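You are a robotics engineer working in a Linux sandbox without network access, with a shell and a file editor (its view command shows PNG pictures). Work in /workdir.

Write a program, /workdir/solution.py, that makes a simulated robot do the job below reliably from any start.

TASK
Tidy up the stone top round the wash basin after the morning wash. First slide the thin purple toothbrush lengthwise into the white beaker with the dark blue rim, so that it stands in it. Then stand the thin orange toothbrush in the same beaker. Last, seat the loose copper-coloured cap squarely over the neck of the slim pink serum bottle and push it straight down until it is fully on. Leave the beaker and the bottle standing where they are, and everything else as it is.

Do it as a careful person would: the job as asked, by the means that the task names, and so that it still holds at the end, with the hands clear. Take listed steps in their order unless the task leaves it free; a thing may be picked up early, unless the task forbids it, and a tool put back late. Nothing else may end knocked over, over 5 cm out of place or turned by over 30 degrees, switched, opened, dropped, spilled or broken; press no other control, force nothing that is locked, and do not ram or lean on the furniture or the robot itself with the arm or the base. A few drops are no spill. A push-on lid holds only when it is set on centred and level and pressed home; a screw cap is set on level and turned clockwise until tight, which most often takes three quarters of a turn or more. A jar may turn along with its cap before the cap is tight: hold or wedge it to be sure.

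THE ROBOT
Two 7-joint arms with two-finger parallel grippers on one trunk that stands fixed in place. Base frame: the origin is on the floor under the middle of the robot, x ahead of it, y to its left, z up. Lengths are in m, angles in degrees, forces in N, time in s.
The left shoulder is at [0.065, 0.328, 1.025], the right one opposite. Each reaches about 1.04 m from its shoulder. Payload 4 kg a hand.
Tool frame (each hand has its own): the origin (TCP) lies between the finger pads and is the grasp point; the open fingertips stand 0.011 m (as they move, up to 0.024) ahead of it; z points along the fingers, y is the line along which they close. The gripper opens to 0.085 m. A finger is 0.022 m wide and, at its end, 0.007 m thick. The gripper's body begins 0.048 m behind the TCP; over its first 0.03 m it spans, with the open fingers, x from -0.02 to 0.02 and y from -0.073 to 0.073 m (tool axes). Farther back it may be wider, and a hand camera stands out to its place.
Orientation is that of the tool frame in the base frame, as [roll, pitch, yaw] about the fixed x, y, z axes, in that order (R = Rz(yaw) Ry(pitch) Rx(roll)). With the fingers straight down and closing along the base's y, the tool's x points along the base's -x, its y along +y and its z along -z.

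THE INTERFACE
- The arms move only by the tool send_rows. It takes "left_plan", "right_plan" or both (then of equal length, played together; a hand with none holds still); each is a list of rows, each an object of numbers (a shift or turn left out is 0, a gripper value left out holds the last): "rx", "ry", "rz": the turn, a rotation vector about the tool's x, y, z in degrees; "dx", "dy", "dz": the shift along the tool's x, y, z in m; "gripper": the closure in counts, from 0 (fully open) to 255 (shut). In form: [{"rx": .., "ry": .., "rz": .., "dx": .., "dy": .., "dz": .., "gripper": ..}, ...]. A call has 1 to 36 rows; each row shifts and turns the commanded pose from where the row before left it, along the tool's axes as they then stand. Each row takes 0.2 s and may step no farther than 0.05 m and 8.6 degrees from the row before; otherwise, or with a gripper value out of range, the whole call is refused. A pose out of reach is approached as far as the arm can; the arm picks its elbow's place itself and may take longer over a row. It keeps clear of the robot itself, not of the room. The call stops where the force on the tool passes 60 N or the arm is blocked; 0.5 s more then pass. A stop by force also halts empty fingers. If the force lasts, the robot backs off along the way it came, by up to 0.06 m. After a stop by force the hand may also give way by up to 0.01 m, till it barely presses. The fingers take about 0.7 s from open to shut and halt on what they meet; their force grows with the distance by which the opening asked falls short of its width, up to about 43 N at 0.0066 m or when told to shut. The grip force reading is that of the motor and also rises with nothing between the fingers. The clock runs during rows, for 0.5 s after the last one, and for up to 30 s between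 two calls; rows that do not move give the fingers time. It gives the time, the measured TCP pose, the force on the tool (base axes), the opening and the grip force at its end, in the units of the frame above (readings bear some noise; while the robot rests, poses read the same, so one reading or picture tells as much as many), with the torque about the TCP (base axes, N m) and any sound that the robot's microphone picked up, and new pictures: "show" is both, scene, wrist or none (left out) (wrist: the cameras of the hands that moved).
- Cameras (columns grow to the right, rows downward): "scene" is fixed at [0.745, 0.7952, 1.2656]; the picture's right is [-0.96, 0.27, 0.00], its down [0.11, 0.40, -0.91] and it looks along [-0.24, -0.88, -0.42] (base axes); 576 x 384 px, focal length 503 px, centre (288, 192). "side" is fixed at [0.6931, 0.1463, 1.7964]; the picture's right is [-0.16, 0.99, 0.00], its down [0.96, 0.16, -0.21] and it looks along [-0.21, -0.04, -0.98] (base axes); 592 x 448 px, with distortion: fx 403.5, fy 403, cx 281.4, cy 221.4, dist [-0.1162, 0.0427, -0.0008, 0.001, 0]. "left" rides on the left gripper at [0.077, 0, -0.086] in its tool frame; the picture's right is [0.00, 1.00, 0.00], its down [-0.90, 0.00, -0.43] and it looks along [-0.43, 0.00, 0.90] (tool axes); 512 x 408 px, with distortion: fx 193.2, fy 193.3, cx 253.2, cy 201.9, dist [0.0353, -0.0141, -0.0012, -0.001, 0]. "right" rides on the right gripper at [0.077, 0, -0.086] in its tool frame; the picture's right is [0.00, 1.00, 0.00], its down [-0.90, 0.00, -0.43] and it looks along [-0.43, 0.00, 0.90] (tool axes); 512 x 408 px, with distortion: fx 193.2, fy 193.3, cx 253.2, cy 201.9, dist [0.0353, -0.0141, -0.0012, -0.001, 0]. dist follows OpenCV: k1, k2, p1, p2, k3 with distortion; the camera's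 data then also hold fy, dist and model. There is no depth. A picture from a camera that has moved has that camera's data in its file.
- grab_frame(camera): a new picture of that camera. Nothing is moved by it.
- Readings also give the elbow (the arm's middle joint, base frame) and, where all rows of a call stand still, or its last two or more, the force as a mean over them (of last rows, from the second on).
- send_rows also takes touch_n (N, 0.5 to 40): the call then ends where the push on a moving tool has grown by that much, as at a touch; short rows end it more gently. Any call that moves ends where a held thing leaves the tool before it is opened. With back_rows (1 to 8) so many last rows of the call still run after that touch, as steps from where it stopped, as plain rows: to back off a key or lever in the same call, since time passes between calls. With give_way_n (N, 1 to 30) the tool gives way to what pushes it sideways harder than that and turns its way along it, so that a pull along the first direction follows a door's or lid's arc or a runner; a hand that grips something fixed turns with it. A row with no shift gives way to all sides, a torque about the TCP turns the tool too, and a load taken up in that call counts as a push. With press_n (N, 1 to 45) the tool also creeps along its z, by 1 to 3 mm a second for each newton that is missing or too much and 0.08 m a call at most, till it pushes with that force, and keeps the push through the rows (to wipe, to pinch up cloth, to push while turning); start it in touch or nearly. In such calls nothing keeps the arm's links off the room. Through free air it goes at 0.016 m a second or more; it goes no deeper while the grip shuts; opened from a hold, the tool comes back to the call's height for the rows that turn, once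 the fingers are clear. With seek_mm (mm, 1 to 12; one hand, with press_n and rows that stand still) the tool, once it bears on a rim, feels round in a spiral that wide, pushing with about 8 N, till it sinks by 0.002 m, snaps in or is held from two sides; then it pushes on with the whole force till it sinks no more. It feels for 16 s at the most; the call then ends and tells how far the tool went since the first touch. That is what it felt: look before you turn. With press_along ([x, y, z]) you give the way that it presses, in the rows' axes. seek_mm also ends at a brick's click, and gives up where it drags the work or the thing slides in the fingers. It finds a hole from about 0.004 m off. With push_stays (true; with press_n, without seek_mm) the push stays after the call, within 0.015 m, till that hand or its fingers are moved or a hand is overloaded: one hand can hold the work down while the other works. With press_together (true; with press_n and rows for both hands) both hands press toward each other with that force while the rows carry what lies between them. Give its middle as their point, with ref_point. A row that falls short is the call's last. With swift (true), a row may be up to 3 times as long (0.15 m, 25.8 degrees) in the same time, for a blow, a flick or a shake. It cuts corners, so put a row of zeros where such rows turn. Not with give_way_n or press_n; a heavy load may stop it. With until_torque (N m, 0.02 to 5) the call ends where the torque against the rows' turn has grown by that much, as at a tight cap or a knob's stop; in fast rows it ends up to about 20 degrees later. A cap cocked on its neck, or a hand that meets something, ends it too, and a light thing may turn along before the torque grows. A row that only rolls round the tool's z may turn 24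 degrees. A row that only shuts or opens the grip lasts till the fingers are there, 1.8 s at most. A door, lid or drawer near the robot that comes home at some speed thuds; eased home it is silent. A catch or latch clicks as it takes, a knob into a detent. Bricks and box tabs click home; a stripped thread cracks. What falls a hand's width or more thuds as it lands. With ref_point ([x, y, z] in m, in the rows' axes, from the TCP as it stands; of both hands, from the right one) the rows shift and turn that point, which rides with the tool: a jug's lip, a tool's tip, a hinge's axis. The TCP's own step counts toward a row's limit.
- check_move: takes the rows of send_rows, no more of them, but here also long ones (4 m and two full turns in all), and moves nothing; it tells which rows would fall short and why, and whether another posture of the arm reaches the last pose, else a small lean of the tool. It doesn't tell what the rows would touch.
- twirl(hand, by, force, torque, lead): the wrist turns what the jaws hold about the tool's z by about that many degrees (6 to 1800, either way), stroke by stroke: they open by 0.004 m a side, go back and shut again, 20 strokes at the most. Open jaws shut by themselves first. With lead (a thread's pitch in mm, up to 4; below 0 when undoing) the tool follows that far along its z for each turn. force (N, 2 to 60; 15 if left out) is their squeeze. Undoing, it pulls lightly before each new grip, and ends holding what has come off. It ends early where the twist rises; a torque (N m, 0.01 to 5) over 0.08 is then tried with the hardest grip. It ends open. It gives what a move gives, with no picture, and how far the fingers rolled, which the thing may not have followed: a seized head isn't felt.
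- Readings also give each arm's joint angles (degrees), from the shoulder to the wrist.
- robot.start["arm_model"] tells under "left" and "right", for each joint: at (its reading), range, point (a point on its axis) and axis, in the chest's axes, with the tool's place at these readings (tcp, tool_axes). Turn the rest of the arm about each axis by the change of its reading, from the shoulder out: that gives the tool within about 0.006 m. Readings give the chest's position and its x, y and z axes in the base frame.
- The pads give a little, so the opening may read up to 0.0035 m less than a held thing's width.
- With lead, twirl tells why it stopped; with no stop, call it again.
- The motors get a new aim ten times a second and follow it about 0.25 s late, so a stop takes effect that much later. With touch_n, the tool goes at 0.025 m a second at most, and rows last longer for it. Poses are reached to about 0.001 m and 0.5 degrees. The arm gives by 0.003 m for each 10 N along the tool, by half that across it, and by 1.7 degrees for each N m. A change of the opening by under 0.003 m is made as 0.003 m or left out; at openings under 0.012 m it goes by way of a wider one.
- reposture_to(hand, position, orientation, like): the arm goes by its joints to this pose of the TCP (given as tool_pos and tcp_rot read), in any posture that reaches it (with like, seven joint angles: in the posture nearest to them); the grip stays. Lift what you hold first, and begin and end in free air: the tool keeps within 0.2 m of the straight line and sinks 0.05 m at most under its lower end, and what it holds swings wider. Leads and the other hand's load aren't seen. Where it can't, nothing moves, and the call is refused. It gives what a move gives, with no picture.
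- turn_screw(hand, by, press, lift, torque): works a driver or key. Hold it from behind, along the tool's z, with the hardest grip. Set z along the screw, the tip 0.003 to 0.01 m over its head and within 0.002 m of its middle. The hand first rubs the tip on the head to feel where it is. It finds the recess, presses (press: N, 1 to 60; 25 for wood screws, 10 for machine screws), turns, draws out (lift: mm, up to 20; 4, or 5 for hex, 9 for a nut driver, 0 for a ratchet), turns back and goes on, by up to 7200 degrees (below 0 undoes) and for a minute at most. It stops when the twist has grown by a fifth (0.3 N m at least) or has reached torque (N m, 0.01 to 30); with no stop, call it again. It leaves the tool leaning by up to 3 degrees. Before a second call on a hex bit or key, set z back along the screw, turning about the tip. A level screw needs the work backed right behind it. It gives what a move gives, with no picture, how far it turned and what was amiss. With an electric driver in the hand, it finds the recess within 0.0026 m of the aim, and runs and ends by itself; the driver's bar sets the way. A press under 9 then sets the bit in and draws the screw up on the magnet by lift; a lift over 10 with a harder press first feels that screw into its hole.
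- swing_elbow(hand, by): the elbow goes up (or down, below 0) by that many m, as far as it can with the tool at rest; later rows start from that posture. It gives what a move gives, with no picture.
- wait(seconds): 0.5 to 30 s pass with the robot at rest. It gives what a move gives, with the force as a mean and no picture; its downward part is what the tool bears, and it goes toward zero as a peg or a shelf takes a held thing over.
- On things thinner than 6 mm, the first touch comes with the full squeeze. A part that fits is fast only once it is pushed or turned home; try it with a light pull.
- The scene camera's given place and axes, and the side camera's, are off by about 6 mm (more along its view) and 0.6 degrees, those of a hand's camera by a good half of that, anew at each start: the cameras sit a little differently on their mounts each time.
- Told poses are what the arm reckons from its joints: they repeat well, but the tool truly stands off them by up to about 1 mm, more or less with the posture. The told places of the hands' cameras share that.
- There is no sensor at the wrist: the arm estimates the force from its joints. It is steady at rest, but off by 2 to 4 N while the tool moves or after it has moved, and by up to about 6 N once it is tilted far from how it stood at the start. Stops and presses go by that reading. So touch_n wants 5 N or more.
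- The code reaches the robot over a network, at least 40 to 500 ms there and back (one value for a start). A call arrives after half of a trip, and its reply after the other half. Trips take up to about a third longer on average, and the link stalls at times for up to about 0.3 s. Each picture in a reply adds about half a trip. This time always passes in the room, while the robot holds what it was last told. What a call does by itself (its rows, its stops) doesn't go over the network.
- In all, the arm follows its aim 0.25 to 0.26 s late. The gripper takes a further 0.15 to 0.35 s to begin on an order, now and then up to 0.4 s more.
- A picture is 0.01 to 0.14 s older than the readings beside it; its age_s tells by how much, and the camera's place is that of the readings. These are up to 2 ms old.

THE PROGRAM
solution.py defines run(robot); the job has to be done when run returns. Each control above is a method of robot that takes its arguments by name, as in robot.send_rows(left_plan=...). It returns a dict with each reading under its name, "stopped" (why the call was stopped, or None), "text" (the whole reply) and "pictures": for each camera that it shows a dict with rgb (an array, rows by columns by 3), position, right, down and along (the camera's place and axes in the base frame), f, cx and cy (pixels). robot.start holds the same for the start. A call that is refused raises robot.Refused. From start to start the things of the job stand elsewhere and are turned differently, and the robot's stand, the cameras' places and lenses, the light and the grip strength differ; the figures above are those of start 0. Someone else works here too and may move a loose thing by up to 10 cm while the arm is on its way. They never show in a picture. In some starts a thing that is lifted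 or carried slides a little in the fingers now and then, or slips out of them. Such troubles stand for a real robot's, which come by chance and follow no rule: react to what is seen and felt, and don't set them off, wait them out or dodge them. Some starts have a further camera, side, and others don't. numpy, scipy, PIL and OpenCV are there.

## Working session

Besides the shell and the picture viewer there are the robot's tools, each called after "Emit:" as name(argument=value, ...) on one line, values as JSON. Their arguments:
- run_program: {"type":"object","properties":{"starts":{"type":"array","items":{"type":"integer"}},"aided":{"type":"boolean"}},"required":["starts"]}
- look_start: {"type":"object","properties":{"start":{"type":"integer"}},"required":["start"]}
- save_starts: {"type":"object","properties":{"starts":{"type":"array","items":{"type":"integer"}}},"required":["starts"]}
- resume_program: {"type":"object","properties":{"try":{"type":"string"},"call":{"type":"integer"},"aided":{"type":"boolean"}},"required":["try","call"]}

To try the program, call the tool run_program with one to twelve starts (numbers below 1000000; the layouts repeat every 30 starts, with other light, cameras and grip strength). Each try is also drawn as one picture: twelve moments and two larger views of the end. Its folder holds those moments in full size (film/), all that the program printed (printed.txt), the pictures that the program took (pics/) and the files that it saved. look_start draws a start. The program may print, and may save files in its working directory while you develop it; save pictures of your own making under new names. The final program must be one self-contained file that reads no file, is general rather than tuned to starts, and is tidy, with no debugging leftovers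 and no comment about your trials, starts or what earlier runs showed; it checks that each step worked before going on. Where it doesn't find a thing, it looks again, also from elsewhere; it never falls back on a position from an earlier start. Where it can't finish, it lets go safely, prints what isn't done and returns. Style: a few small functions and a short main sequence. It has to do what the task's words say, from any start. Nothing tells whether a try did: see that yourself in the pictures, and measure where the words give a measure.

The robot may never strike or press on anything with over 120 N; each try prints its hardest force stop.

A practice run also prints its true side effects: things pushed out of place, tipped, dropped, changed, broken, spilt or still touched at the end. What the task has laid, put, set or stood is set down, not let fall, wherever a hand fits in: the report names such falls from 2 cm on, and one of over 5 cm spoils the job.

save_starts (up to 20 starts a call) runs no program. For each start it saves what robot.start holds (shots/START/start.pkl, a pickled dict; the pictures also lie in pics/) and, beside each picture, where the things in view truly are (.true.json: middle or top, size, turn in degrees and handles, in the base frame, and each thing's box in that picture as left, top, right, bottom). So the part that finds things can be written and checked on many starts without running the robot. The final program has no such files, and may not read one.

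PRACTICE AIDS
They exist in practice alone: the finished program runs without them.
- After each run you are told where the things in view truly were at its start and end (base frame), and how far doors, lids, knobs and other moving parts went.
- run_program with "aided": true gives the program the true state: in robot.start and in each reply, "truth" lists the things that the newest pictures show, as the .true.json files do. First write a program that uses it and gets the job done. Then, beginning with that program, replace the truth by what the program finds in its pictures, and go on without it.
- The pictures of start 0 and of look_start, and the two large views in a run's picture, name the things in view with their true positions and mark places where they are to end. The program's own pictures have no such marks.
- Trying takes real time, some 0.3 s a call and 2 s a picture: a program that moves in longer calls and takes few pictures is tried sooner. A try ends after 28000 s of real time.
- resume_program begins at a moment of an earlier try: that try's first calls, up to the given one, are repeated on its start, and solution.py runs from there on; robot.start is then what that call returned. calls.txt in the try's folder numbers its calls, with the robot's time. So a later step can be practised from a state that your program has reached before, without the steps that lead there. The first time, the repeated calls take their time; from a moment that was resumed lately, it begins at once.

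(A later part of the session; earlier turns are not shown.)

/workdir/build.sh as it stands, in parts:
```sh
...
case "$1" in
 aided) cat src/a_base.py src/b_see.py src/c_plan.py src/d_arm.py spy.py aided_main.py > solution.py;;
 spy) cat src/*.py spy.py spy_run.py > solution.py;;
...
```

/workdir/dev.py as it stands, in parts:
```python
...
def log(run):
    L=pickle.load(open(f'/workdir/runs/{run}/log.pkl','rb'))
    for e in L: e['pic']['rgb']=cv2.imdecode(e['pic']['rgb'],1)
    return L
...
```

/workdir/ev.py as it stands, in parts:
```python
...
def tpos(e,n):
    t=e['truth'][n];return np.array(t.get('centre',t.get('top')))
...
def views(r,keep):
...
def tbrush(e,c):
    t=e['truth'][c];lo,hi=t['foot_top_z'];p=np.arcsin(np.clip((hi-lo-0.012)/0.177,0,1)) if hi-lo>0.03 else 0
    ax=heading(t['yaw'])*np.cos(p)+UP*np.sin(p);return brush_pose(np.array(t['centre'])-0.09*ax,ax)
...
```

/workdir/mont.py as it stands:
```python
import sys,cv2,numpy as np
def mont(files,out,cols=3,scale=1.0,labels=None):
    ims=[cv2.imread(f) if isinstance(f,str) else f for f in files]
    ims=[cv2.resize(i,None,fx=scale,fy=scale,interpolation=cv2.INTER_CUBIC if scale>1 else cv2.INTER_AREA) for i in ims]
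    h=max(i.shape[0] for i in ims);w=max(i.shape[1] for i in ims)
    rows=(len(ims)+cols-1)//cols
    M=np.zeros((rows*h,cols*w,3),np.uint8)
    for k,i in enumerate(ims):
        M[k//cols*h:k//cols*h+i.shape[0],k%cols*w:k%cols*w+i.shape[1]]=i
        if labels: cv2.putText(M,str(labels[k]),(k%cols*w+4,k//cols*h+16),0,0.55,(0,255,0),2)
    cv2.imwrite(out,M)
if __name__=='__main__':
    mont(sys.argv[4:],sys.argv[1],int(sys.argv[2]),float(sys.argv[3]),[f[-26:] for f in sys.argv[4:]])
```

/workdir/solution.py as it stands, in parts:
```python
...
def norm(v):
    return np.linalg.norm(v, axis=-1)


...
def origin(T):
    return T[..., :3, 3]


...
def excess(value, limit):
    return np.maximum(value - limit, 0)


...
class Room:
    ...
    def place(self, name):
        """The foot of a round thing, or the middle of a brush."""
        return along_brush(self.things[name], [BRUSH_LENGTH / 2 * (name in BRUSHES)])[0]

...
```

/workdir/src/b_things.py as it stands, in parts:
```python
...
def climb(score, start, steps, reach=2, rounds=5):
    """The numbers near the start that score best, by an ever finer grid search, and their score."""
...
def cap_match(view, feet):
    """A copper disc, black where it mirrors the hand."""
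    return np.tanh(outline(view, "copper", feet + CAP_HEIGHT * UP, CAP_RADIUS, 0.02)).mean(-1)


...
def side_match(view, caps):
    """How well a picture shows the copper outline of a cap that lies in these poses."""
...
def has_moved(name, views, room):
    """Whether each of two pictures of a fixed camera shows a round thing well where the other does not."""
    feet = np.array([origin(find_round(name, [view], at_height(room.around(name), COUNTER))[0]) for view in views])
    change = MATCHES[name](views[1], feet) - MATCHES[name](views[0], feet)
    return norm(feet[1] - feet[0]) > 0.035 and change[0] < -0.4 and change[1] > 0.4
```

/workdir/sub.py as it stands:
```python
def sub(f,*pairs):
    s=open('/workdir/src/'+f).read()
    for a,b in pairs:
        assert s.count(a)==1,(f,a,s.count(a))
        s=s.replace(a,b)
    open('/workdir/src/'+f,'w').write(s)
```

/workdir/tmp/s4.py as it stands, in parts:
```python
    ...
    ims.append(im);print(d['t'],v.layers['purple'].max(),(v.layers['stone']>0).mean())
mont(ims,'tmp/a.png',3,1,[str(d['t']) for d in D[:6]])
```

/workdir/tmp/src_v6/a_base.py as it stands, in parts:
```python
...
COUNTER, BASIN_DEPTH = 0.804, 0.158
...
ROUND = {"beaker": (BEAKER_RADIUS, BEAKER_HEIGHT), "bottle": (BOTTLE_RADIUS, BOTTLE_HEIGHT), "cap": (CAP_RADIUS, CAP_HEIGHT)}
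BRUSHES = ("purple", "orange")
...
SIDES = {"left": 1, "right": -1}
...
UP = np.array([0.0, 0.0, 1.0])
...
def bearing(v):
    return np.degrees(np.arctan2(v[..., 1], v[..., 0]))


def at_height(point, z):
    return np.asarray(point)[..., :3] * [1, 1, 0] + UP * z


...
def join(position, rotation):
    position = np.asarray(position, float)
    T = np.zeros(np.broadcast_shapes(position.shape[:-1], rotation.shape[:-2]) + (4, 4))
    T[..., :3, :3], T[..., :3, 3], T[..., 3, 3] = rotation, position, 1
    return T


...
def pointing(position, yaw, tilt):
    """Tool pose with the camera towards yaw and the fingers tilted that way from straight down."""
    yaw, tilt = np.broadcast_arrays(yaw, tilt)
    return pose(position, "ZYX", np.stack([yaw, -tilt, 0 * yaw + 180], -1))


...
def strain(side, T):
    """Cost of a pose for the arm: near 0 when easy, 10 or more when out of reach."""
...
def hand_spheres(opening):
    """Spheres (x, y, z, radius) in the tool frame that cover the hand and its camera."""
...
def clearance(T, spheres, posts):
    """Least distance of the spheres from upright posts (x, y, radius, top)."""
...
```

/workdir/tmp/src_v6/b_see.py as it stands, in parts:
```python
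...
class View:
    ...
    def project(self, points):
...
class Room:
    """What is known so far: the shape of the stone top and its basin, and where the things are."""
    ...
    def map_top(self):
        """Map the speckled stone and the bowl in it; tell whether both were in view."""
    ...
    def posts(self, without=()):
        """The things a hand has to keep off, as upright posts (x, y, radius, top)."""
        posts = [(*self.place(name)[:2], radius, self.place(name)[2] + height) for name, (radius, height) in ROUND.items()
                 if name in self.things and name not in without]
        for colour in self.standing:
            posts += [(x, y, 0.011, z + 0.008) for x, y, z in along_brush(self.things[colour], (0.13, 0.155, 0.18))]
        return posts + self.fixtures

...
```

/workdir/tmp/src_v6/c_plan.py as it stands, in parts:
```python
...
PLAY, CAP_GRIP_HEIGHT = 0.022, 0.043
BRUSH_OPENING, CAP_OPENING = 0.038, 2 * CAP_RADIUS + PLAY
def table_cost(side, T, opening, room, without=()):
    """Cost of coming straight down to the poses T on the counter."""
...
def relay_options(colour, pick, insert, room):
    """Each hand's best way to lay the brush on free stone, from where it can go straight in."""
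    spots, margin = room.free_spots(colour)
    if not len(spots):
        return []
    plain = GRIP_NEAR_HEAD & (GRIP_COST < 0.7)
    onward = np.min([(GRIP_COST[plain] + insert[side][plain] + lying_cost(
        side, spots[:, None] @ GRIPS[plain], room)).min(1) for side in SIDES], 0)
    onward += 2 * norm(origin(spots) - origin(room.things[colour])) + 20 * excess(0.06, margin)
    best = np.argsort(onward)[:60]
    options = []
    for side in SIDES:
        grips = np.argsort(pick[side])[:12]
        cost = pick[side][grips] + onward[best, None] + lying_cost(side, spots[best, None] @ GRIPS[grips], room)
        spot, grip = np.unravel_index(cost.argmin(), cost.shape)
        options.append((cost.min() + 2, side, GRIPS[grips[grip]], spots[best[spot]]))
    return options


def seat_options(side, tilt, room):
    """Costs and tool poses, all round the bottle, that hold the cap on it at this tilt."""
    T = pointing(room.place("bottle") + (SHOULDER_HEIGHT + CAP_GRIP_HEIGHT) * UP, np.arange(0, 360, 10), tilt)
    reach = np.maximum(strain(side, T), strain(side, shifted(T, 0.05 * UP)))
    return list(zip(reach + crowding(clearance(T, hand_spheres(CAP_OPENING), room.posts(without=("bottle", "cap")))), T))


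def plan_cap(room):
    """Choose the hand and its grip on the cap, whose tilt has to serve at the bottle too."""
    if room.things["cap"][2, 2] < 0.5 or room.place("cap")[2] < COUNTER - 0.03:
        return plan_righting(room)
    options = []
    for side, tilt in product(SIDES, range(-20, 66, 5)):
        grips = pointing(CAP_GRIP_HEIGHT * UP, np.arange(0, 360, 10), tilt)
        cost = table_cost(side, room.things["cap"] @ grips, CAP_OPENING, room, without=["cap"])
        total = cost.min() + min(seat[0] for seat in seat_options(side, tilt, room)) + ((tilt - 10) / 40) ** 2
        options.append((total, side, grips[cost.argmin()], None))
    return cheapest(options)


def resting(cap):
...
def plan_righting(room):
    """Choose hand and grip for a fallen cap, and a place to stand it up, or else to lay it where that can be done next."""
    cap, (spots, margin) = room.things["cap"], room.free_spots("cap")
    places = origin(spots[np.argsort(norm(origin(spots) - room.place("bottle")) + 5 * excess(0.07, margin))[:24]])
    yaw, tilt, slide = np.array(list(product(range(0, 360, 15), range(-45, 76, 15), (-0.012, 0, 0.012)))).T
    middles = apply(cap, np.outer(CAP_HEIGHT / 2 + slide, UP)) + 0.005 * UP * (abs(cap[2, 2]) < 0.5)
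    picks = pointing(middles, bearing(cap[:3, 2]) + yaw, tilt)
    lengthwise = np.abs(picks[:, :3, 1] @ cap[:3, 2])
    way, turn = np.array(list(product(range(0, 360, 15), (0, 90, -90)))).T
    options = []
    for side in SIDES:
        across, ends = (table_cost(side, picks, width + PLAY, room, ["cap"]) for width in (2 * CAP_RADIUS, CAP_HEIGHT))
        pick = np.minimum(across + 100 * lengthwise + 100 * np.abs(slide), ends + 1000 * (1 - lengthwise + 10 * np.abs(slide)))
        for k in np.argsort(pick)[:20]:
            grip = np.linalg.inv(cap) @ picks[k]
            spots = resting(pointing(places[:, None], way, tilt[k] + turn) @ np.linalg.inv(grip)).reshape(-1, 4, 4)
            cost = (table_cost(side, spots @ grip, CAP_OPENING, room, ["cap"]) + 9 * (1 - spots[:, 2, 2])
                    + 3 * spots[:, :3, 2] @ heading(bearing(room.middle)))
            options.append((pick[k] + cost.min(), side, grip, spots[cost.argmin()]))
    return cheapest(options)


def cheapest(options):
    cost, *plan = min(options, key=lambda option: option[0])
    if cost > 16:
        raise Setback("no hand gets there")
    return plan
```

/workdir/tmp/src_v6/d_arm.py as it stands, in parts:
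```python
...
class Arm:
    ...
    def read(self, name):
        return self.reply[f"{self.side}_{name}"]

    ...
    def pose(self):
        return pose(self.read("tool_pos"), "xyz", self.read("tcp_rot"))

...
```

View /workdir/runs/031_start123/film.png

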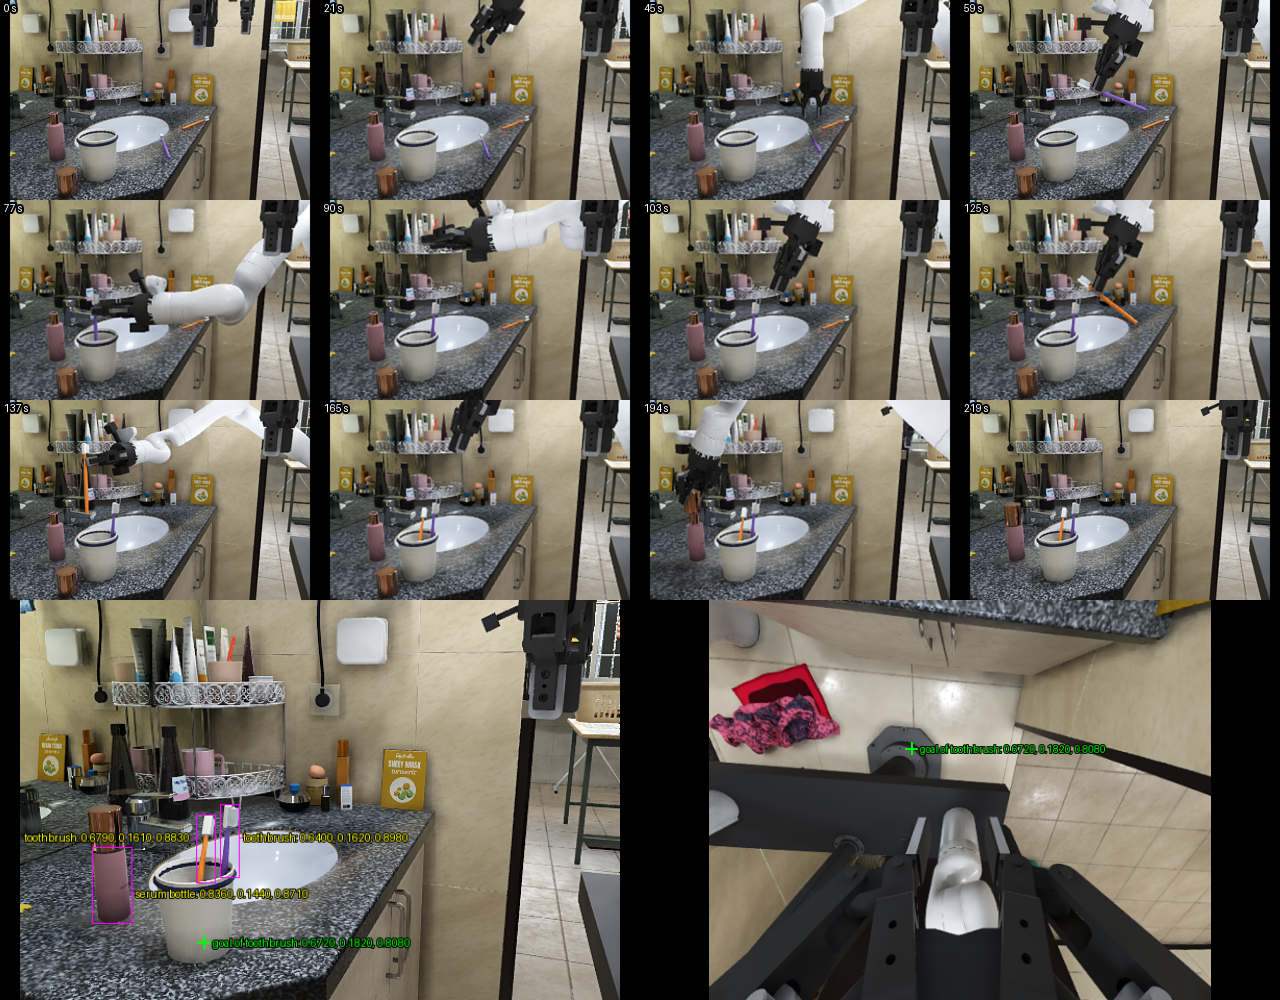

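```bash
cd /workdir && grep -B2 -A3 "^COST 13" runs/031_start123/trace.txt | cut -c1-150; cat > tmp/j3.py <<'P'
import sys,re
for d in sys.argv[2:]:
    L=open(d+'/trace.txt').read().split('\n');print('==',d)
    for i,l in enumerate(L):
        m=re.search(r'q\[(.*?)\]',l)
        if m and i>3 and abs(int(m[1].split(',')[2]))>int(sys.argv[1]): print('\n'.join(x[:130] for x in L[i-2:i+2]));print()
P
python3 tmp/j3.py 62 runs/031_start{113,118,120,124}; grep -B4 -A4 REFUSED runs/031_start115/trace.txt | cut -c1-330
```

```text
STANDING purple (array([-0.02 ,  0.026,  0.009]), array([-0.14, -0.32,  0.94])) -145.0 [0.807, 0.988]
STANDING orange (array([-0.006,  0.032,  0.009]), array([ 0.14, -0.56,  0.82])) -77.0 [0.804, 0.962]
COST 13.4 left
  #70 173.9 send_ r [0.2866, -0.3081, 1.1291] F[0.3, 1.1, -0.6] op0.038 q[27, -13, 16, 102, 3, 90, -6]  
  #71 175.1 send_ l [0.2836, 0.2752, 1.1304] F[-1.0, -1.0, -1.1] op0.0651 q[-12, -12, -19, 100, -4, 90, 7]  
  #72 180.1 send_ l [0.6912, 0.2837, 0.9166] F[0.3, -1.7, -0.5] op0.0651 q[-16, 37, -20, 89, -7, 29, 37]  
== runs/031_start113
TURN 0.5 tail-true [-2.  -0.3  2.2]
  #25 61.9 send_ r [0.8523, 0.1686, 1.0721] F[0.1, 0.7, 2.2] op0.0101 q[50, 59, 29, 51, 69, 11, -102]  
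  #26 66.8 send_ r [0.8221, 0.1691, 0.9654] F[-0.5, -1.5, 2.1] op0.0101 q[68, 81, 77, 63, 51, -11, -130]  
  #27 70.9 send_ r [0.8169, 0.1674, 0.943] F[-0.8, -2.0, 2.5] op0.0101 q[69, 83, 79, 65, 46, -11, -128] stopped in row 18 (right h

  #25 61.9 send_ r [0.8523, 0.1686, 1.0721] F[0.1, 0.7, 2.2] op0.0101 q[50, 59, 29, 51, 69, 11, -102]  
  #26 66.8 send_ r [0.8221, 0.1691, 0.9654] F[-0.5, -1.5, 2.1] op0.0101 q[68, 81, 77, 63, 51, -11, -130]  
  #27 70.9 send_ r [0.8169, 0.1674, 0.943] F[-0.8, -2.0, 2.5] op0.0101 q[69, 83, 79, 65, 46, -11, -128] stopped in row 18 (right h
  #28 72.5 send_ r [0.8161, 0.1677, 0.9432] F[-0.7, -1.9, 2.6] op0.0101 q[69, 84, 80, 65, 44, -12, -127] stopped in row 5 (right h

  #26 66.8 send_ r [0.8221, 0.1691, 0.9654] F[-0.5, -1.5, 2.1] op0.0101 q[68, 81, 77, 63, 51, -11, -130]  
  #27 70.9 send_ r [0.8169, 0.1674, 0.943] F[-0.8, -2.0, 2.5] op0.0101 q[69, 83, 79, 65, 46, -11, -128] stopped in row 18 (right h
  #28 72.5 send_ r [0.8161, 0.1677, 0.9432] F[-0.7, -1.9, 2.6] op0.0101 q[69, 84, 80, 65, 44, -12, -127] stopped in row 5 (right h
MOVED False [-0.05 -0.02] 3 -0.0

  #28 72.5 send_ r [0.8161, 0.1677, 0.9432] F[-0.7, -1.9, 2.6] op0.0101 q[69, 84, 80, 65, 44, -12, -127] stopped in row 5 (right h
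MOVED False [-0.05 -0.02] 3 -0.0
  #30 74.4 send_ r [0.817, 0.1681, 0.9432] F[-0.5, -2.4, 2.3] op0.0382 q[69, 83, 79, 65, 46, -12, -127]  
  #31 76.6 send_ r [0.773, 0.1556, 0.9426] F[-1.9, -1.7, 1.6] op0.0382 q[76, 86, 85, 76, 39, -18, -126]  

MOVED False [-0.05 -0.02] 3 -0.0
  #30 74.4 send_ r [0.817, 0.1681, 0.9432] F[-0.5, -2.4, 2.3] op0.0382 q[69, 83, 79, 65, 46, -12, -127]  
  #31 76.6 send_ r [0.773, 0.1556, 0.9426] F[-1.9, -1.7, 1.6] op0.0382 q[76, 86, 85, 76, 39, -18, -126]  
COST 3.0 

== runs/031_start118
MOVED False [-0.57 -0.22] 8 -0.0
  #65 159.7 send_ r [0.8088, 0.2134, 0.9425] F[0.6, -1.4, 1.6] op0.038 q[63, 73, 50, 55, 73, 6, -131]  
  #66 162.0 send_ r [0.7657, 0.2015, 0.9418] F[0.2, 0.3, 0.4] op0.038 q[75, 80, 74, 68, 63, -7, -140]  
COST 3.0 

== runs/031_start120
== runs/031_start124
LOCATE beaker 1 True q 0.88 [0.85  0.203 0.804] [ 2.  -0.1]
COST 0.6 
  #24 62.2 send_ l [0.8899, 0.1845, 1.0871] F[2.0, -0.3, -0.9] op0.0099 q[-29, 69, -71, 58, 2, 23, 59]  
  #25 66.6 swing l [0.89, 0.1843, 1.0876] F[1.9, -0.5, -0.5] op0.0099 q[-5, 52, 1, 59, -89, 50, 102]  

  #57 145.1 send_ l [0.7516, 0.2711, 0.945] F[0.4, -2.3, -2.9] op0.038 q[2, 45, -2, 117, 1, -58, -3]  
  #58 147.4 send_ l [0.7071, 0.2758, 0.9457] F[1.4, -2.6, -2.2] op0.038 q[1, 43, -2, 125, 1, -65, -3]  
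COST 2.5 
  #59 150.1 send_ l [0.7071, 0.2754, 1.1335] F[2.2, -2.4, -1.7] op0.038 q[0, 17, -3, 116, 1, -30, -5]  
REFUSED reposture_to it found no way there; nothing moved {'hand': 'left', 'position': [0.67798155760012, 0.1773249681875778, 1.1340000000000001], 'like': [13.877288214965946, 42.95991821872116, 0.0, 27.366999956381235, -5.886401003713659e-15, 99.67308182489761, -4.045314660289811e-15], 'orientation': [180.0, -10.000000000000002
  #61 153.5 send_ l [0.6781, 0.1771, 1.059] F[1.5, -0.8, -1.0] op0.038 q[22, 35, 16, 57, -9, 73, -1]  
LOCATE beaker 1 True q 0.62 [0.756 0.243 0.804] [1.7 0.9]
STANDING purple (array([-0.032, -0.008,  0.009]), array([0.57, 0.09, 0.82])) 8.0 [0.808, 0.966]
STANDING orange (array([-0.033,  0.001,  0.009]), array([0.56, 0.11, 0.82])) 9.0 [0.808, 0.968]
```

```bash
cd /workdir && for s in 113 120 124; do echo == $s; grep -v "^COST" runs/031_start$s/trace.txt | grep -B7 -A4 SETBACK | cut -c1-200; done; grep "LOCATE \(cap\|beaker\)" runs/031_start117/trace.txt; grep MOVED runs/031_start116/trace.txt
```

```text
== 113
LOCATE orange 1 True q 1.57 [ 0.603 -0.352  0.81 ] [-0.9  1.6 -2.5]
CHANGE orange [-0.041  0.08   0.   ] yaw -99.0 -98.0 tilt 0 t 97.6 99.4 pick_up:orange
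  #40 99.4 send_ r [0.5986, -0.3845, 0.8637] F[-0.7, -2.4, 0.9] op0.0382 q[7, 42, 24, 81, -18, 60, -78]  
  #41 101.8 send_ r [0.5983, -0.384, 0.8285] F[-0.3, -1.2, 1.3] op0.0382 q[7, 45, 23, 84, -19, 54, -76]  
LOCATE orange 1 False q 0.33  
  #43 103.6 send_ r [0.5983, -0.3843, 0.8985] F[1.3, -0.2, -1.0] op0.0382 q[8, 39, 24, 79, -17, 64, -78]  
LOCATE orange 1 False q 0.47  
SETBACK pick_up orange: no longer in view
  #45 107.4 send_ r [0.5247, -0.2374, 1.1342] F[0.4, -2.1, 1.0] op0.0382 q[50, 11, 22, 88, 30, 70, -78]  
  #47 110.8 send_ r [0.5759, -0.0036, 1.1322] F[0.3, -2.9, 1.9] op0.0382 q[41, 17, 4, 79, 12, 50, -24]  
  #49 114.1 send_ r [0.5191, -0.2674, 1.1351] F[1.4, -2.1, 1.6] op0.0382 q[33, -1, 14, 101, 22, 51, -41]  
  #51 116.7 send_ r [0.551, -0.12, 1.1338] F[-0.8, -3.9, 1.7] op0.0382 q[43, 12, 6, 86, 28, 59, -59]  
== 120
  #17 52.5 send_ l [0.6086, 0.1521, 0.8288] F[-0.4, 0.7, 0.3] op0.01 q[17, 47, 0, 75, 0, 57, -15]  
CHANGE purple [ 0.    -0.001  0.059] yaw -2.0 -3.0 tilt 9 t 52.5 54.1 pick_up:purple
  #18 54.1 send_ l [0.6088, 0.1516, 0.8988] F[0.5, 0.2, -1.6] op0.01 q[17, 43, 0, 69, 0, 66, -15]  
PICKED purple left relay
  #19 59.5 send_ l [0.5669, 0.159, 0.8987] F[0.5, 1.7, -1.8] op0.01 q[4, 40, -24, 80, 17, 63, 67]  
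  #20 60.9 send_ l [0.5656, 0.1579, 0.8558] F[-0.4, 0.8, -1.3] op0.01 q[5, 43, -23, 82, 19, 57, 66]  
  #21 62.8 send_ l [0.5672, 0.1587, 0.8376] F[-0.2, 1.7, -0.2] op0.0 q[5, 45, -23, 83, 19, 55, 66] stopped in row 7 (left hand): the held thing left the tool 
SETBACK stand_brush it slipped out of the fingers
  #22 67.5 send_ l [0.2829, 0.277, 1.1301] F[-2.4, 2.2, -2.2] op0.0 q[-3, -11, -11, 101, -2, 90, 4]  
  #23 70.8 send_ r [0.5256, -0.2152, 1.1338] F[0.1, -1.4, -0.9] op0.0853 q[44, 12, 12, 86, 32, 72, -80]  
  #25 74.4 send_ r [0.5679, 0.0196, 1.133] F[2.1, 0.1, -2.0] op0.0853 q[39, 18, -1, 77, 15, 51, -26]  
  #27 78.1 send_ r [0.5198, -0.245, 1.1344] F[-0.8, 1.3, -0.8] op0.0853 q[30, 0, 8, 100, 23, 51, -41]  
== 124
  #44 110.5 send_ r [0.6232, -0.4877, 0.8284] F[0.8, -1.4, 0.8] op0.0378 q[-18, 48, -4, 72, 4, 58, 95]  
LOCATE orange 1 True q 1.49 [ 0.621 -0.504  0.81 ] [ 0.4 -1.4 -2.5]
  #46 112.4 send_ r [0.6232, -0.4876, 0.8285] F[0.7, -1.3, 1.1] op0.0099 q[-18, 48, -4, 72, 4, 58, 95]  
CHANGE orange [0.   0.   0.07] yaw -97.0 -97.0 tilt 0 t 112.4 114.1 pick_up:orange
  #47 114.1 send_ r [0.6235, -0.488, 0.8992] F[-1.2, -0.3, -0.8] op0.0099 q[-18, 44, -5, 67, 4, 67, 95]  
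PICKED orange right relay
  #48 116.2 send_ r [0.6084, -0.3967, 0.8982] F[0.5, -0.7, 2.3] op0.0 q[-3, 40, 6, 76, -4, 64, 47] stopped in row 8 (right hand): the held thing left the tool 
SETBACK stand_brush it slipped out of the fingers
  #49 120.3 send_ r [0.5328, -0.2376, 1.134] F[-0.7, -0.3, 1.7] op0.0 q[55, 12, 30, 87, 27, 69, -75]  
  #50 121.2 swing r [0.5327, -0.2376, 1.1338] F[-0.6, -0.3, 1.6] op0.0 q[55, 13, 30, 87, 27, 69, -75]  
  #52 125.0 send_ r [0.5832, -0.0022, 1.1332] F[2.0, -1.6, 0.6] op0.0 q[46, 18, 13, 78, 7, 50, -20]  
  #54 128.6 send_ r [0.5254, -0.2669, 1.1339] F[0.1, 0.4, -0.7] op0.0 q[41, 0, 22, 101, 22, 50, -40]  
LOCATE beaker 3 True q 0.83 [0.793 0.156 0.804] [0.1 0.1]
LOCATE cap 3 True q 0.65 [0.691 0.197 0.804] [1.1 1. ]
LOCATE beaker 1 True q 0.59 [0.794 0.156 0.804] [ 1.  -0.5]
LOCATE beaker 1 True q 0.53 [0.794 0.156 0.804] [ 0.8 -0.3]
LOCATE beaker 1 True q 0.57 [0.794 0.156 0.804] [ 1.2 -0.3]
LOCATE beaker 1 True q 0.47 [0.793 0.156 0.804] [ 0.4 -0.3]
LOCATE cap 1 True q 0.71 [0.689 0.195 0.804] [-1.1 -1. ]
LOCATE cap 1 True q 0.69 [0.689 0.196 0.804] [-1.3  0.4]
LOCATE cap 1 False q 0.36  
LOCATE cap 1 True q 0.76 [0.671 0.096 0.909] [1.3 0.1]
LOCATE beaker 1 True q 0.44 [0.794 0.156 0.804] [0.8 0.1]
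MOVED False [-0.39  0.05] 10 0.0
MOVED False [-0.63  0.33] 104 0.33
```

```bash
cd /workdir && cat > tmp/p1.py <<'E'
exec(open('ev.py').read())
np.set_printoptions(precision=3)
r='031_start123'
L=dev.log(r);room=Room({e['cam']:e['pic'] for e in L[:4] if e['t']==0})
V=views(r,lambda e:e['tag'].startswith('survey') and e['t']>0)[:3];room.views+=[v for e,v in V];room.map_top()
for n in ROUND: room.things[n]=pose(at_height(tpos(V[-1][0],n),COUNTER))
e=[e for e in L if 160<e['t']<170][-1]
for c in BRUSHES: room.things[c]=tbrush(e,c);room.standing.add(c)
print(np.array(room.posts()))
for side in SIDES:
  for tilt in range(-20,66,5):
    grips = pointing(CAP_GRIP_HEIGHT * UP, np.arange(0, 360, 10), tilt)
    cost = table_cost(side, room.things["cap"] @ grips, CAP_OPENING, room, without=["cap"])
    c,T=min(seat_options(side,tilt,room),key=lambda s:s[0])
    print(side,tilt,round(cost.min(),1),round(c,1),'yaw',round(bearing(T[:3,0])),'strain',np.round(strain(side,T),1),[round(float(clearance(T,hand_spheres(CAP_OPENING),[p])),3) for p in room.posts(without=('bottle','cap'))])
E
python3 tmp/p1.py; grep -v "^COST" runs/031_start123/trace.txt | sed -n 85,110p | cut -c1-190
```

```text
[[ 0.672  0.182  0.049  0.909]
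 [ 0.834  0.144  0.022  0.939]
 [ 0.69   0.284  0.022  0.859]
 [ 0.63   0.155  0.011  0.944]
 [ 0.624  0.151  0.011  0.968]
 [ 0.618  0.147  0.011  0.992]
 [ 0.684  0.139  0.011  0.924]
 [ 0.687  0.125  0.011  0.945]
 [ 0.69   0.111  0.011  0.965]
 [ 0.934 -0.138  0.045  0.924]]
left -20 7.8 17.5 yaw 160 strain 15.2 [0.084, 0.092, 0.085, 0.083, 0.082, 0.07, 0.063, 0.214]
left -15 6.6 22.6 yaw 160 strain 19.3 [0.095, 0.102, 0.094, 0.091, 0.092, 0.078, 0.07, 0.215]
left -10 2.8 29.2 yaw 160 strain 24.9 [0.104, 0.112, 0.103, 0.099, 0.102, 0.087, 0.077, 0.214]
left -5 1.2 37.3 yaw 180 strain 32.0 [0.106, 0.118, 0.107, 0.1, 0.105, 0.086, 0.069, 0.204]
left 0 0.6 44.9 yaw 20 strain 38.9 [0.094, 0.166, 0.158, 0.153, 0.121, 0.121, 0.105, 0.2]
left 5 0.3 35.4 yaw -10 strain 30.1 [0.113, 0.153, 0.145, 0.141, 0.126, 0.114, 0.1, 0.208]
left 10 2.0 27.2 yaw -10 strain 22.9 [0.114, 0.144, 0.136, 0.131, 0.122, 0.106, 0.092, 0.209]
left 15 3.6 20.6 yaw -10 strain 17.3 [0.115, 0.134, 0.126, 0.122, 0.113, 0.097, 0.084, 0.21]
left 20 6.5 15.5 yaw -10 strain 13.2 [0.108, 0.124, 0.117, 0.113, 0.104, 0.088, 0.075, 0.21]
left 25 8.2 2.1 yaw -10 strain 0.8 [0.099, 0.115, 0.108, 0.105, 0.095, 0.079, 0.067, 0.211]
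left 30 12.1 0.3 yaw -10 strain 0.0 [0.09, 0.106, 0.099, 0.097, 0.086, 0.07, 0.059, 0.211]
left 35 14.9 0.0 yaw -10 strain 0.0 [0.081, 0.097, 0.091, 0.09, 0.077, 0.062, 0.051, 0.211]
left 40 17.7 0.0 yaw -10 strain 0.0 [0.072, 0.088, 0.083, 0.085, 0.067, 0.053, 0.044, 0.211]
left 45 12.8 0.2 yaw 0 strain 0.2 [0.064, 0.079, 0.075, 0.07, 0.055, 0.038, 0.026, 0.208]
left 50 14.0 0.3 yaw 30 strain 0.3 [0.076, 0.1, 0.094, 0.086, 0.064, 0.043, 0.024, 0.193]
left 55 15.2 0.3 yaw -60 strain 0.3 [0.073, 0.113, 0.113, 0.117, 0.08, 0.07, 0.066, 0.232]
left 60 16.4 0.3 yaw -60 strain 0.3 [0.068, 0.11, 0.111, 0.116, 0.077, 0.068, 0.065, 0.232]
left 65 17.1 0.3 yaw -20 strain 0.1 [0.024, 0.055, 0.04, 0.03, 0.037, 0.036, 0.035, 0.213]
right -20 46.6 46.3 yaw -150 strain 40.9 [0.091, 0.112, 0.103, 0.1, 0.088, 0.065, 0.042, 0.2]
right -15 52.5 57.6 yaw -150 strain 51.3 [0.091, 0.12, 0.11, 0.105, 0.097, 0.074, 0.052, 0.2]
right -10 50.6 70.5 yaw -150 strain 63.4 [0.09, 0.128, 0.118, 0.112, 0.106, 0.083, 0.062, 0.2]
right -5 60.6 84.8 yaw -140 strain 76.8 [0.085, 0.148, 0.138, 0.132, 0.11, 0.101, 0.079, 0.203]
right 0 70.8 98.6 yaw 20 strain 90.0 [0.094, 0.166, 0.158, 0.153, 0.121, 0.121, 0.105, 0.2]
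right 5 58.4 82.8 yaw 30 strain 74.8 [0.089, 0.159, 0.153, 0.149, 0.116, 0.113, 0.098, 0.201]
right 10 47.7 68.4 yaw 30 strain 61.3 [0.09, 0.154, 0.146, 0.141, 0.115, 0.107, 0.09, 0.2]
right 15 39.4 55.5 yaw 30 strain 49.2 [0.091, 0.146, 0.138, 0.133, 0.114, 0.099, 0.081, 0.2]
right 20 43.4 44.2 yaw 30 strain 38.8 [0.091, 0.138, 0.131, 0.127, 0.111, 0.091, 0.072, 0.2]
right 25 40.0 34.5 yaw 30 strain 30.0 [0.089, 0.131, 0.124, 0.12, 0.103, 0.082, 0.063, 0.199]
right 30 38.0 26.5 yaw 30 strain 22.9 [0.088, 0.124, 0.117, 0.114, 0.095, 0.074, 0.054, 0.198]
right 35 36.6 20.2 yaw 30 strain 17.5 [0.086, 0.117, 0.111, 0.109, 0.087, 0.066, 0.046, 0.197]
right 40 27.2 15.5 yaw 30 strain 13.7 [0.085, 0.111, 0.106, 0.103, 0.08, 0.058, 0.038, 0.195]
right 45 29.1 12.4 yaw 30 strain 1.3 [0.082, 0.105, 0.101, 0.094, 0.072, 0.05, 0.031, 0.194]
right 50 23.6 0.6 yaw 30 strain 0.2 [0.076, 0.1, 0.094, 0.086, 0.064, 0.043, 0.024, 0.193]
right 55 22.7 0.3 yaw 40 strain 0.3 [0.073, 0.109, 0.102, 0.096, 0.072, 0.052, 0.036, 0.185]
right 60 19.6 0.3 yaw 50 strain 0.3 [0.072, 0.108, 0.107, 0.111, 0.072, 0.055, 0.044, 0.175]
right 65 18.9 0.4 yaw 50 strain 0.4 [0.068, 0.105, 0.105, 0.109, 0.067, 0.05, 0.04, 0.172]
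LOCATE cap 1 True q 0.71 [0.689 0.285 0.804] [-0.6  0.6]
  #77 186.2 send_ l [0.6894, 0.284, 0.8467] F[-0.2, -0.9, 0.5] op0.0437 q[-16, 43, -20, 94, -6, 18, 40]  
CHANGE cap [0.   0.   0.07] yaw -90.0 -90.0 tilt 0 t 186.2 187.8 pick_up:cap
  #78 187.8 send_ l [0.6893, 0.2842, 0.9171] F[-0.5, -1.9, -2.3] op0.0437 q[-16, 37, -20, 90, -6, 28, 37]  
PICKED cap left None
  #79 191.0 send_ l [0.7743, 0.155, 1.0018] F[1.0, -1.3, -1.2] op0.0437 q[15, 40, 0, 63, 2, 46, -5]  
LOCATE bottle 1 True q 1.01 [0.835 0.144 0.804] [ 0.7 -0.4]
SIGHT err [ 1.4 -0.4] tilt 29.999999999999993 0
  #81 193.9 send_ l [0.8332, 0.144, 0.9881] F[-1.1, -1.5, 0.2] op0.0437 q[14, 51, 0, 43, 1, 54, -5]  
  #82 199.2 send_ l [0.835, 0.1436, 0.9535] F[-0.9, -1.8, 2.0] op0.0437 q[14, 52, 1, 48, 1, 49, -5] stopped in row 23 (left hand): TOUCH 
  #83 201.0 send_ l [0.8354, 0.1433, 0.9536] F[-1.2, -1.0, 0.4] op0.0437 q[14, 52, 0, 48, 2, 48, -4] stopped in row 6 (left hand): TOUCH 
  #84 203.0 send_ l [0.8364, 0.1436, 0.9527] F[-4.8, -1.4, 13.3] op0.0437 q[14, 52, 0, 48, 1, 48, -4]  snap
  #85 205.0 send_ l [0.8362, 0.1437, 0.9527] F[-1.9, -2.7, 5.7] op0.0437 q[14, 52, 0, 49, 1, 48, -4]  
  #86 206.6 send_ l [0.8361, 0.1437, 0.9526] F[-1.4, -2.4, -0.3] op0.0649 q[14, 52, 0, 49, 1, 47, -4]  
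  #87 208.8 send_ l [0.8344, 0.1428, 1.0049] F[0.0, -2.5, 0.1] op0.0649 q[14, 52, 1, 39, 1, 59, -5]  
  #88 211.2 send_ l [0.7516, 0.2401, 1.0951] F[0.2, -2.0, 0.3] op0.0649 q[3, 33, -4, 59, -1, 57, 7]  
LOCATE cap 1 True q 0.69 [0.838 0.142 0.909] [ 2.3 -1.9]
  #90 213.7 send_ l [0.6272, 0.2713, 1.0631] F[-0.8, -1.7, -0.2] op0.0649 q[2, 25, -3, 73, 0, 66, 8]  
LOCATE beaker 1 True q 0.76 [0.674 0.182 0.804] [ 1.8 -0.4]
STANDING purple (array([0.006, 0.032, 0.009]), array([-0.31, -0.45,  0.84])) -145.0 [0.807, 0.988]
STANDING orange (array([-0.004,  0.033,  0.009]), array([ 0.11, -0.57,  0.82])) -77.0 [0.804, 0.962]
  #92 218.8 send_ l [0.2835, 0.2724, 1.1317] F[0.8, 0.1, -1.1] op0.0649 q[4, -11, -7, 100, -1, 91, 2]  
```

```bash
cd /workdir && python3 - <<'E'
from sub import sub
sub('c_plan.py',
("""    if room.things["cap"][2, 2] < 0.5 or room.place("cap")[2] < COUNTER - 0.03:
        return plan_righting(room)
    options = []
""","""    options = []
"""),
("""        options.append((total, side, grips[cost.argmin()], None))
    return cheapest(options)
""","""        options.append((total, side, grips[cost.argmin()], None))
    upright = room.things["cap"][2, 2] > 0.5 and room.place("cap")[2] > COUNTER - 0.03
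    return cheapest(options) if upright and min(option[0] for option in options) < 14 else plan_righting(room)
"""),
("""    \"\"\"Choose hand and grip for a fallen cap, and a place to stand it up, or else to lay it where that can be done next.\"\"\"
""","""    \"\"\"Choose hand and grip for a fallen or hemmed-in cap, and a free place to set it down, upright if that can be done.\"\"\"
"""),
("""    places = origin(spots[np.argsort(norm(origin(spots) - room.place("bottle")) + 5 * excess(0.07, margin))[:24]])
""","""    to_bottle, to_beaker = (norm(origin(spots) - room.place(name)) for name in ("bottle", "beaker"))
    places = origin(spots[np.argsort(to_bottle + 5 * excess(0.07, margin) + 5 * excess(0.14, to_beaker))[:24]])
"""))
sub('b_things.py',("change[0] < -0.4 and change[1] > 0.4","change[0] < -0.45 and change[1] > 0.45"))
E
cat dropcap.py; ./build.sh spy; sed -i 's/for option in options) < 14 else plan_righting/for option in options) < 8 else plan_righting/' solution.py; grep -c "< 8 else plan_r" solution.py
```

```text
BRUSHES_=BRUSHES;DROPS=[1,1]
_sn=sight_neck
def stand_brush(*a): pass
_ib=inspect_beaker
def inspect_beaker(*a): pass
def sight_neck(arm,room,tilt):
    if DROPS:
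        DROPS.pop();rng=np.random.default_rng(int(abs(room.middle[1])*1e6)+len(DROPS)+SEED)
        p=origin(arm.pose);p=p+rng.uniform(0,0.5)*(room.place('bottle')-p)*[1,1,0]+UP*rng.uniform(0,0.08)
        arm.travel(reachable(arm.side,join(p,(arm.pose@pose(axes='x',angles=rng.uniform(15,30)*rng.choice([-1,1])))[:3,:3])));arm.grip(0.08);HELD[0]='cap'
        raise Setback('dev drop')
    return _sn(arm,room,tilt)
SEED=0
1276 solution.py
1
```

Emit:
run_program(starts=[153], aided=true)

```text
start 153: the program ran to its end; ended at 769 s after 311 calls; force stops 0; side effects: none; picture: runs/032_start153/film.png
truly, at the start (base frame, m): toothbrush middle [0.568, -0.03, 0.812], turned -63.0 degrees; white beaker top [0.672, 0.182, 0.808], turned -135.0 degrees; toothbrush middle [0.526, -0.289, 0.812], turned -113.0 degrees; serum bottle middle [0.834, 0.144, 0.871], turned -85.0 degrees; toothbrush beaker middle [0.672, 0.182, 0.857], turned -135.0 degrees; serum cap middle [0.69, 0.284, 0.831], turned -90.0 degrees
truly, at the end (base frame, m): toothbrush middle [0.681, 0.166, 0.887], turned -68.0 degrees; white beaker top [0.672, 0.182, 0.808], turned -134.0 degrees; toothbrush middle [0.669, 0.158, 0.887], turned -67.0 degrees; serum bottle middle [0.834, 0.144, 0.871], turned -85.0 degrees
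truly, parts that move: basin tap lever turns from 0 (shut) to 25 (open) degrees: -0 at the start, -0 to -0 on the way, -0 at the end; vanity left door turns from 0 (shut) to 100 (open) degrees: 0 at the start, 0 to 0 on the way, 0 at the end; vanity right door turns from 0 (shut) to 84 (open) degrees: 0 at the start, 0 to 0 on the way, 0 at the end
Setback: cap: no longer in view
Setback: cap: no longer in view
Setback: cap: no longer in view
Setback: cap: no longer in view
Setback: cap: no longer in view
Setback: cap: no longer in view
Setback: cap: no longer in view
Setback: cap: no longer in view
Setback: cap: no longer in view
Setback: cap: no longer in view
Not done: cap onto the bottle, last check
```

```bash
cd /workdir && grep -n "" runs/032_start153/trace.txt | sed -n '/PICKED orange/,$p' | sed -n 20,90p | cut -c1-190
```

```text
78:  #64 152.4 send_ r [0.6031, 0.1518, 1.1348] F[-2.9, 3.5, 1.7] op0.0381 q[70, 39, 12, 83, -86, -56, 42]  
79:  #65 160.3 repos r [0.6433, 0.0657, 1.1337] F[-0.2, 0.4, 0.3] op0.0381 q[34, 44, 3, 27, -2, 87, 0]  
80:  #66 162.1 send_ r [0.6423, 0.0661, 1.0501] F[-1.2, 0.5, -0.9] op0.0381 q[31, 38, -3, 56, 0, 60, 6]  
81:LOCATE beaker 1 True q 0.74 [0.673 0.182 0.804] [0.9 0. ]
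82:STANDING orange (array([-0.021,  0.026,  0.009]), array([ 0.2 , -0.52,  0.83])) -67.0 [0.808, 0.966]
83:STANDING purple (array([-0.012,  0.031,  0.009]), array([ 0.23, -0.53,  0.82])) -68.0 [0.808, 0.965]
84:COST 2.1 left
85:  #68 169.5 send_ r [0.2891, -0.3092, 1.1301] F[0.5, 0.0, -0.5] op0.0381 q[14, -11, 7, 101, 1, 90, -2]  
86:  #69 170.8 send_ l [0.2826, 0.2735, 1.1288] F[-2.4, 0.1, 1.1] op0.0649 q[5, -11, -6, 101, -1, 90, 2]  
87:  #70 175.8 send_ l [0.6898, 0.286, 0.9133] F[-2.1, -0.2, 0.4] op0.0649 q[1, 50, -7, 52, 5, 77, 53]  
88:LOCATE cap 1 True q 0.62 [0.691 0.283 0.804] [ 0.6 -0.9]
89:  #72 177.4 send_ l [0.6903, 0.2837, 0.8785] F[-1.1, 1.7, 2.1] op0.0649 q[1, 52, -7, 55, 5, 72, 52]  
90:  #73 179.8 send_ l [0.6907, 0.2828, 0.8437] F[-2.5, 2.8, 1.0] op0.0649 q[1, 54, -6, 57, 6, 68, 52]  
91:LOCATE cap 1 True q 0.63 [0.691 0.282 0.804] [ 0.6 -2. ]
92:  #75 181.9 send_ l [0.6908, 0.282, 0.8443] F[-2.0, 1.7, 1.8] op0.0436 q[1, 54, -6, 57, 6, 68, 52]  
93:CHANGE cap [0.    0.    0.069] yaw -90.0 -90.0 tilt 0 t 181.9 183.4 pick_up:cap
94:  #76 183.4 send_ l [0.6909, 0.2822, 0.9137] F[-1.3, 1.4, -0.2] op0.0436 q[1, 51, -7, 51, 5, 77, 52]  
95:PICKED cap left relay
96:  #77 188.8 send_ l [0.5646, -0.0477, 0.9132] F[-0.2, 1.2, 1.3] op0.0429 q[27, 52, -24, 52, 19, 78, 103]  
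97:  #78 190.2 send_ l [0.5639, -0.0478, 0.8718] F[0.5, 1.8, 1.0] op0.0429 q[27, 54, -24, 56, 20, 72, 102]  
98:  #79 192.7 send_ l [0.5645, -0.0477, 0.8442] F[-1.4, 3.4, -0.3] op0.0429 q[27, 56, -23, 58, 20, 69, 101]  
99:  #80 194.1 send_ l [0.5645, -0.0478, 0.8441] F[-1.3, 3.5, -0.1] op0.0671 q[27, 56, -23, 58, 20, 69, 101]  
100:  #81 195.6 send_ l [0.5632, -0.0484, 0.9144] F[-2.2, 3.1, -0.6] op0.0671 q[27, 52, -24, 52, 19, 78, 103]  
101:COST -1.4 
102:  #82 198.4 send_ l [0.5635, -0.0483, 1.1335] F[-0.6, 0.9, 0.0] op0.0671 q[31, 44, -24, 26, 19, 101, 107]  
103:  #83 207.6 repos l [0.4065, -0.0279, 1.1349] F[-1.9, 2.0, -1.2] op0.0671 q[-17, 29, -83, 145, -21, -65, 39]  
104:  #84 210.3 send_ l [0.4044, -0.027, 0.9173] F[-1.8, 1.7, -0.1] op0.0671 q[9, 40, -63, 136, -53, -57, 50]  
105:  #85 212.3 swing l [0.4046, -0.0273, 0.9174] F[-0.7, 1.2, 2.0] op0.0671 q[31, 25, -28, 137, -40, -39, 28]  
106:COST -1.3 
107:  #87 214.9 send_ l [0.502, 0.0893, 0.9291] F[-2.0, 0.4, 1.2] op0.0671 q[-5, 23, -34, 131, -8, -14, 24]  
108:  #88 216.5 swing l [0.5017, 0.0889, 0.9291] F[-1.7, 2.0, 0.6] op0.0671 q[4, 20, -22, 131, 11, -14, 3]  
109:FALLEN [0.42 0.91 0.  ] mouth [[0.0, 0.0]] true -176.0 0
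110:LOCATE cap 2 True q 0.57 [ 0.642 -0.091  0.763] [ 77.1 -43.4]
111:STATE [0.42 0.91 0.  ] true -176.0 0
112:COST 8.2 right
113:  #90 220.7 send_ l [0.5016, 0.0892, 1.1335] F[-2.3, 1.5, 0.6] op0.0671 q[-62, 9, -92, 107, 3, 28, 8]  
114:  #91 225.5 repos l [0.283, 0.2737, 1.1343] F[-1.9, 2.0, 1.3] op0.0671 q[12, -11, 0, 100, 0, 91, 0]  
115:  #92 226.7 send_ l [0.2831, 0.2751, 1.1302] F[-1.0, 1.1, 1.2] op0.0671 q[12, -11, 0, 101, 0, 90, 0]  
116:  #93 228.0 send_ r [0.2891, -0.3092, 1.1301] F[-0.8, -0.7, -2.1] op0.0759 q[14, -11, 7, 101, 1, 90, -2]  
117:  #94 233.4 send_ r [0.655, -0.0673, 0.8395] F[0.7, -1.6, -1.3] op0.0759 q[20, 68, 7, 28, -16, 93, -41]  
118:FALLEN [-0.05  1.    0.  ] mouth [[-0.25]] true -176.0 0
119:LOCATE cap 1 False q 0.21  
120:SETBACK pick_up cap: no longer in view
121:  #96 237.9 send_ r [0.5324, -0.2391, 1.1347] F[-2.2, 0.0, 0.2] op0.0759 q[54, 12, 28, 87, 28, 70, -75]  
122:  #97 238.8 swing r [0.5325, -0.239, 1.1345] F[-2.1, 0.0, 0.1] op0.0759 q[54, 12, 28, 87, 28, 70, -75]  
123:  #99 242.2 send_ r [0.5824, -0.0054, 1.1336] F[-2.0, 1.9, -1.4] op0.0759 q[45, 18, 12, 78, 7, 50, -20]  
124:  #101 245.6 send_ r [0.5246, -0.2695, 1.1345] F[-2.6, 1.2, 0.2] op0.0759 q[40, -1, 21, 101, 23, 50, -41]  
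125:  #103 248.2 send_ r [0.558, -0.1229, 1.1343] F[-1.5, 1.0, 0.5] op0.0759 q[48, 13, 14, 85, 25, 58, -55]  
126:  #105 250.5 send_ r [0.5891, 0.0233, 1.1326] F[-1.0, 0.6, 0.0] op0.0759 q[55, 30, 15, 59, 21, 71, -59]  
127:LOCATE beaker 5 True q 0.7 [0.672 0.183 0.804] [0.1 1.1]
128:LOCATE bottle 5 True q 0.75 [0.833 0.145 0.804] [-1.1  0.7]
129:FALLEN [-0.22  0.97  0.  ] mouth [[0.02, -0.04, -0.02, -0.11, -0.03]] true -176.0 0
130:LOCATE cap 5 True q 0.51 [0.595 0.164 0.826] [ 29.9 212.5]
131:  #107 263.9 send_ r [0.2888, -0.3097, 1.1311] F[0.0, 0.1, -0.6] op0.0759 q[39, -14, 24, 101, 6, 91, -10]  
132:COST 0.6 
133:  #108 267.3 send_ l [0.5348, 0.4025, 1.0496] F[-1.9, 2.3, 0.1] op0.0671 q[-10, 16, 28, 102, -52, 68, 105]  
134:  #109 268.1 swing l [0.5347, 0.4023, 1.0499] F[-1.9, 2.2, 0.1] op0.0671 q[-10, 16, 28, 102, -52, 68, 105]  
135:COST 2.0 
136:  #111 272.8 send_ l [0.5575, 0.0485, 0.9341] F[-1.5, 1.5, 2.5] op0.0671 q[84, 65, 82, 80, -30, 64, -60]  
137:  #112 275.8 swing l [0.5571, 0.0483, 0.9345] F[-0.9, 2.3, 1.4] op0.0671 q[61, 43, 22, 79, 28, 63, -104]  
138:FALLEN [-0.22  0.97  0.  ] mouth [[0.02, -0.04, -0.02, -0.11, -0.03, 0.12, -0.06]] true -176.0 0
139:LOCATE cap 7 True q 0.51 [0.595 0.164 0.826] [ 29.9 212.5]
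140:STATE [-0.22  0.97  0.  ] true -176.0 0
141:COST 2.5 
142:  #114 279.8 send_ l [0.6242, 0.2684, 1.059] F[-2.0, 2.4, -0.4] op0.0671 q[-2, 25, -11, 73, 3, 65, 4]  
143:LOCATE beaker 1 True q 0.75 [0.675 0.182 0.804] [ 2.7 -0.2]
144:STANDING orange (array([-0.019,  0.027,  0.009]), array([ 0.2 , -0.53,  0.82])) -67.0 [0.808, 0.966]
145:STANDING purple (array([-0.01 ,  0.031,  0.009]), array([ 0.21, -0.54,  0.82])) -68.0 [0.808, 0.965]
146:COST 6.7 left
147:  #116 283.1 send_ l [0.6242, 0.2683, 1.0591] F[-1.8, 2.2, -0.2] op0.0759 q[-2, 25, -11, 73, 3, 65, 4]  
148:  #117 285.9 send_ l [0.5885, 0.1918, 0.9009] F[-2.4, 0.8, -0.5] op0.0759 q[19, 31, 0, 93, 11, 42, -39]  
```

```bash
cd /workdir && cat > tmp/c9.py <<'E'
exec(open('ev.py').read())
np.set_printoptions(precision=2)
r='032_start153';V=views(r,lambda e:200<e['t']<252)
ims=[];lab=[]
for e,v in V[:8]:
    im=v.rgb[...,::-1].copy();P=tpos(e,'cap');p=v.project(P);cv2.circle(im,(int(p[0]),int(p[1])),32,(0,255,0),1)
    foot=at_height(P,COUNTER)
    top=climb(lambda f:cap_match(v,f),foot,[.003,.003,0])[1];side=climb(lambda f:side_match(v,pose(f)),foot,[.003,.003,0])[1]
    ims.append(im);lab.append(f"{e['t']:.0f} top{top:.2f} side{side:.2f}")
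    if len(ims)<3: ims.append(np.uint8(v.layers['copper'][...,None].repeat(3,2)*255));lab.append('')
mont(ims[:6],'tmp/a.png',3,1,lab);print(lab)
E
python3 tmp/c9.py
```

```text
['212 top0.58 side0.56', '', '216 top0.54 side0.56', '233 top0.40 side0.75', '239 top0.25 side0.24', '242 top0.14 side0.30', '246 top0.63 side0.43', '248 top0.70 side0.45', '250 top0.16 side0.13']
```

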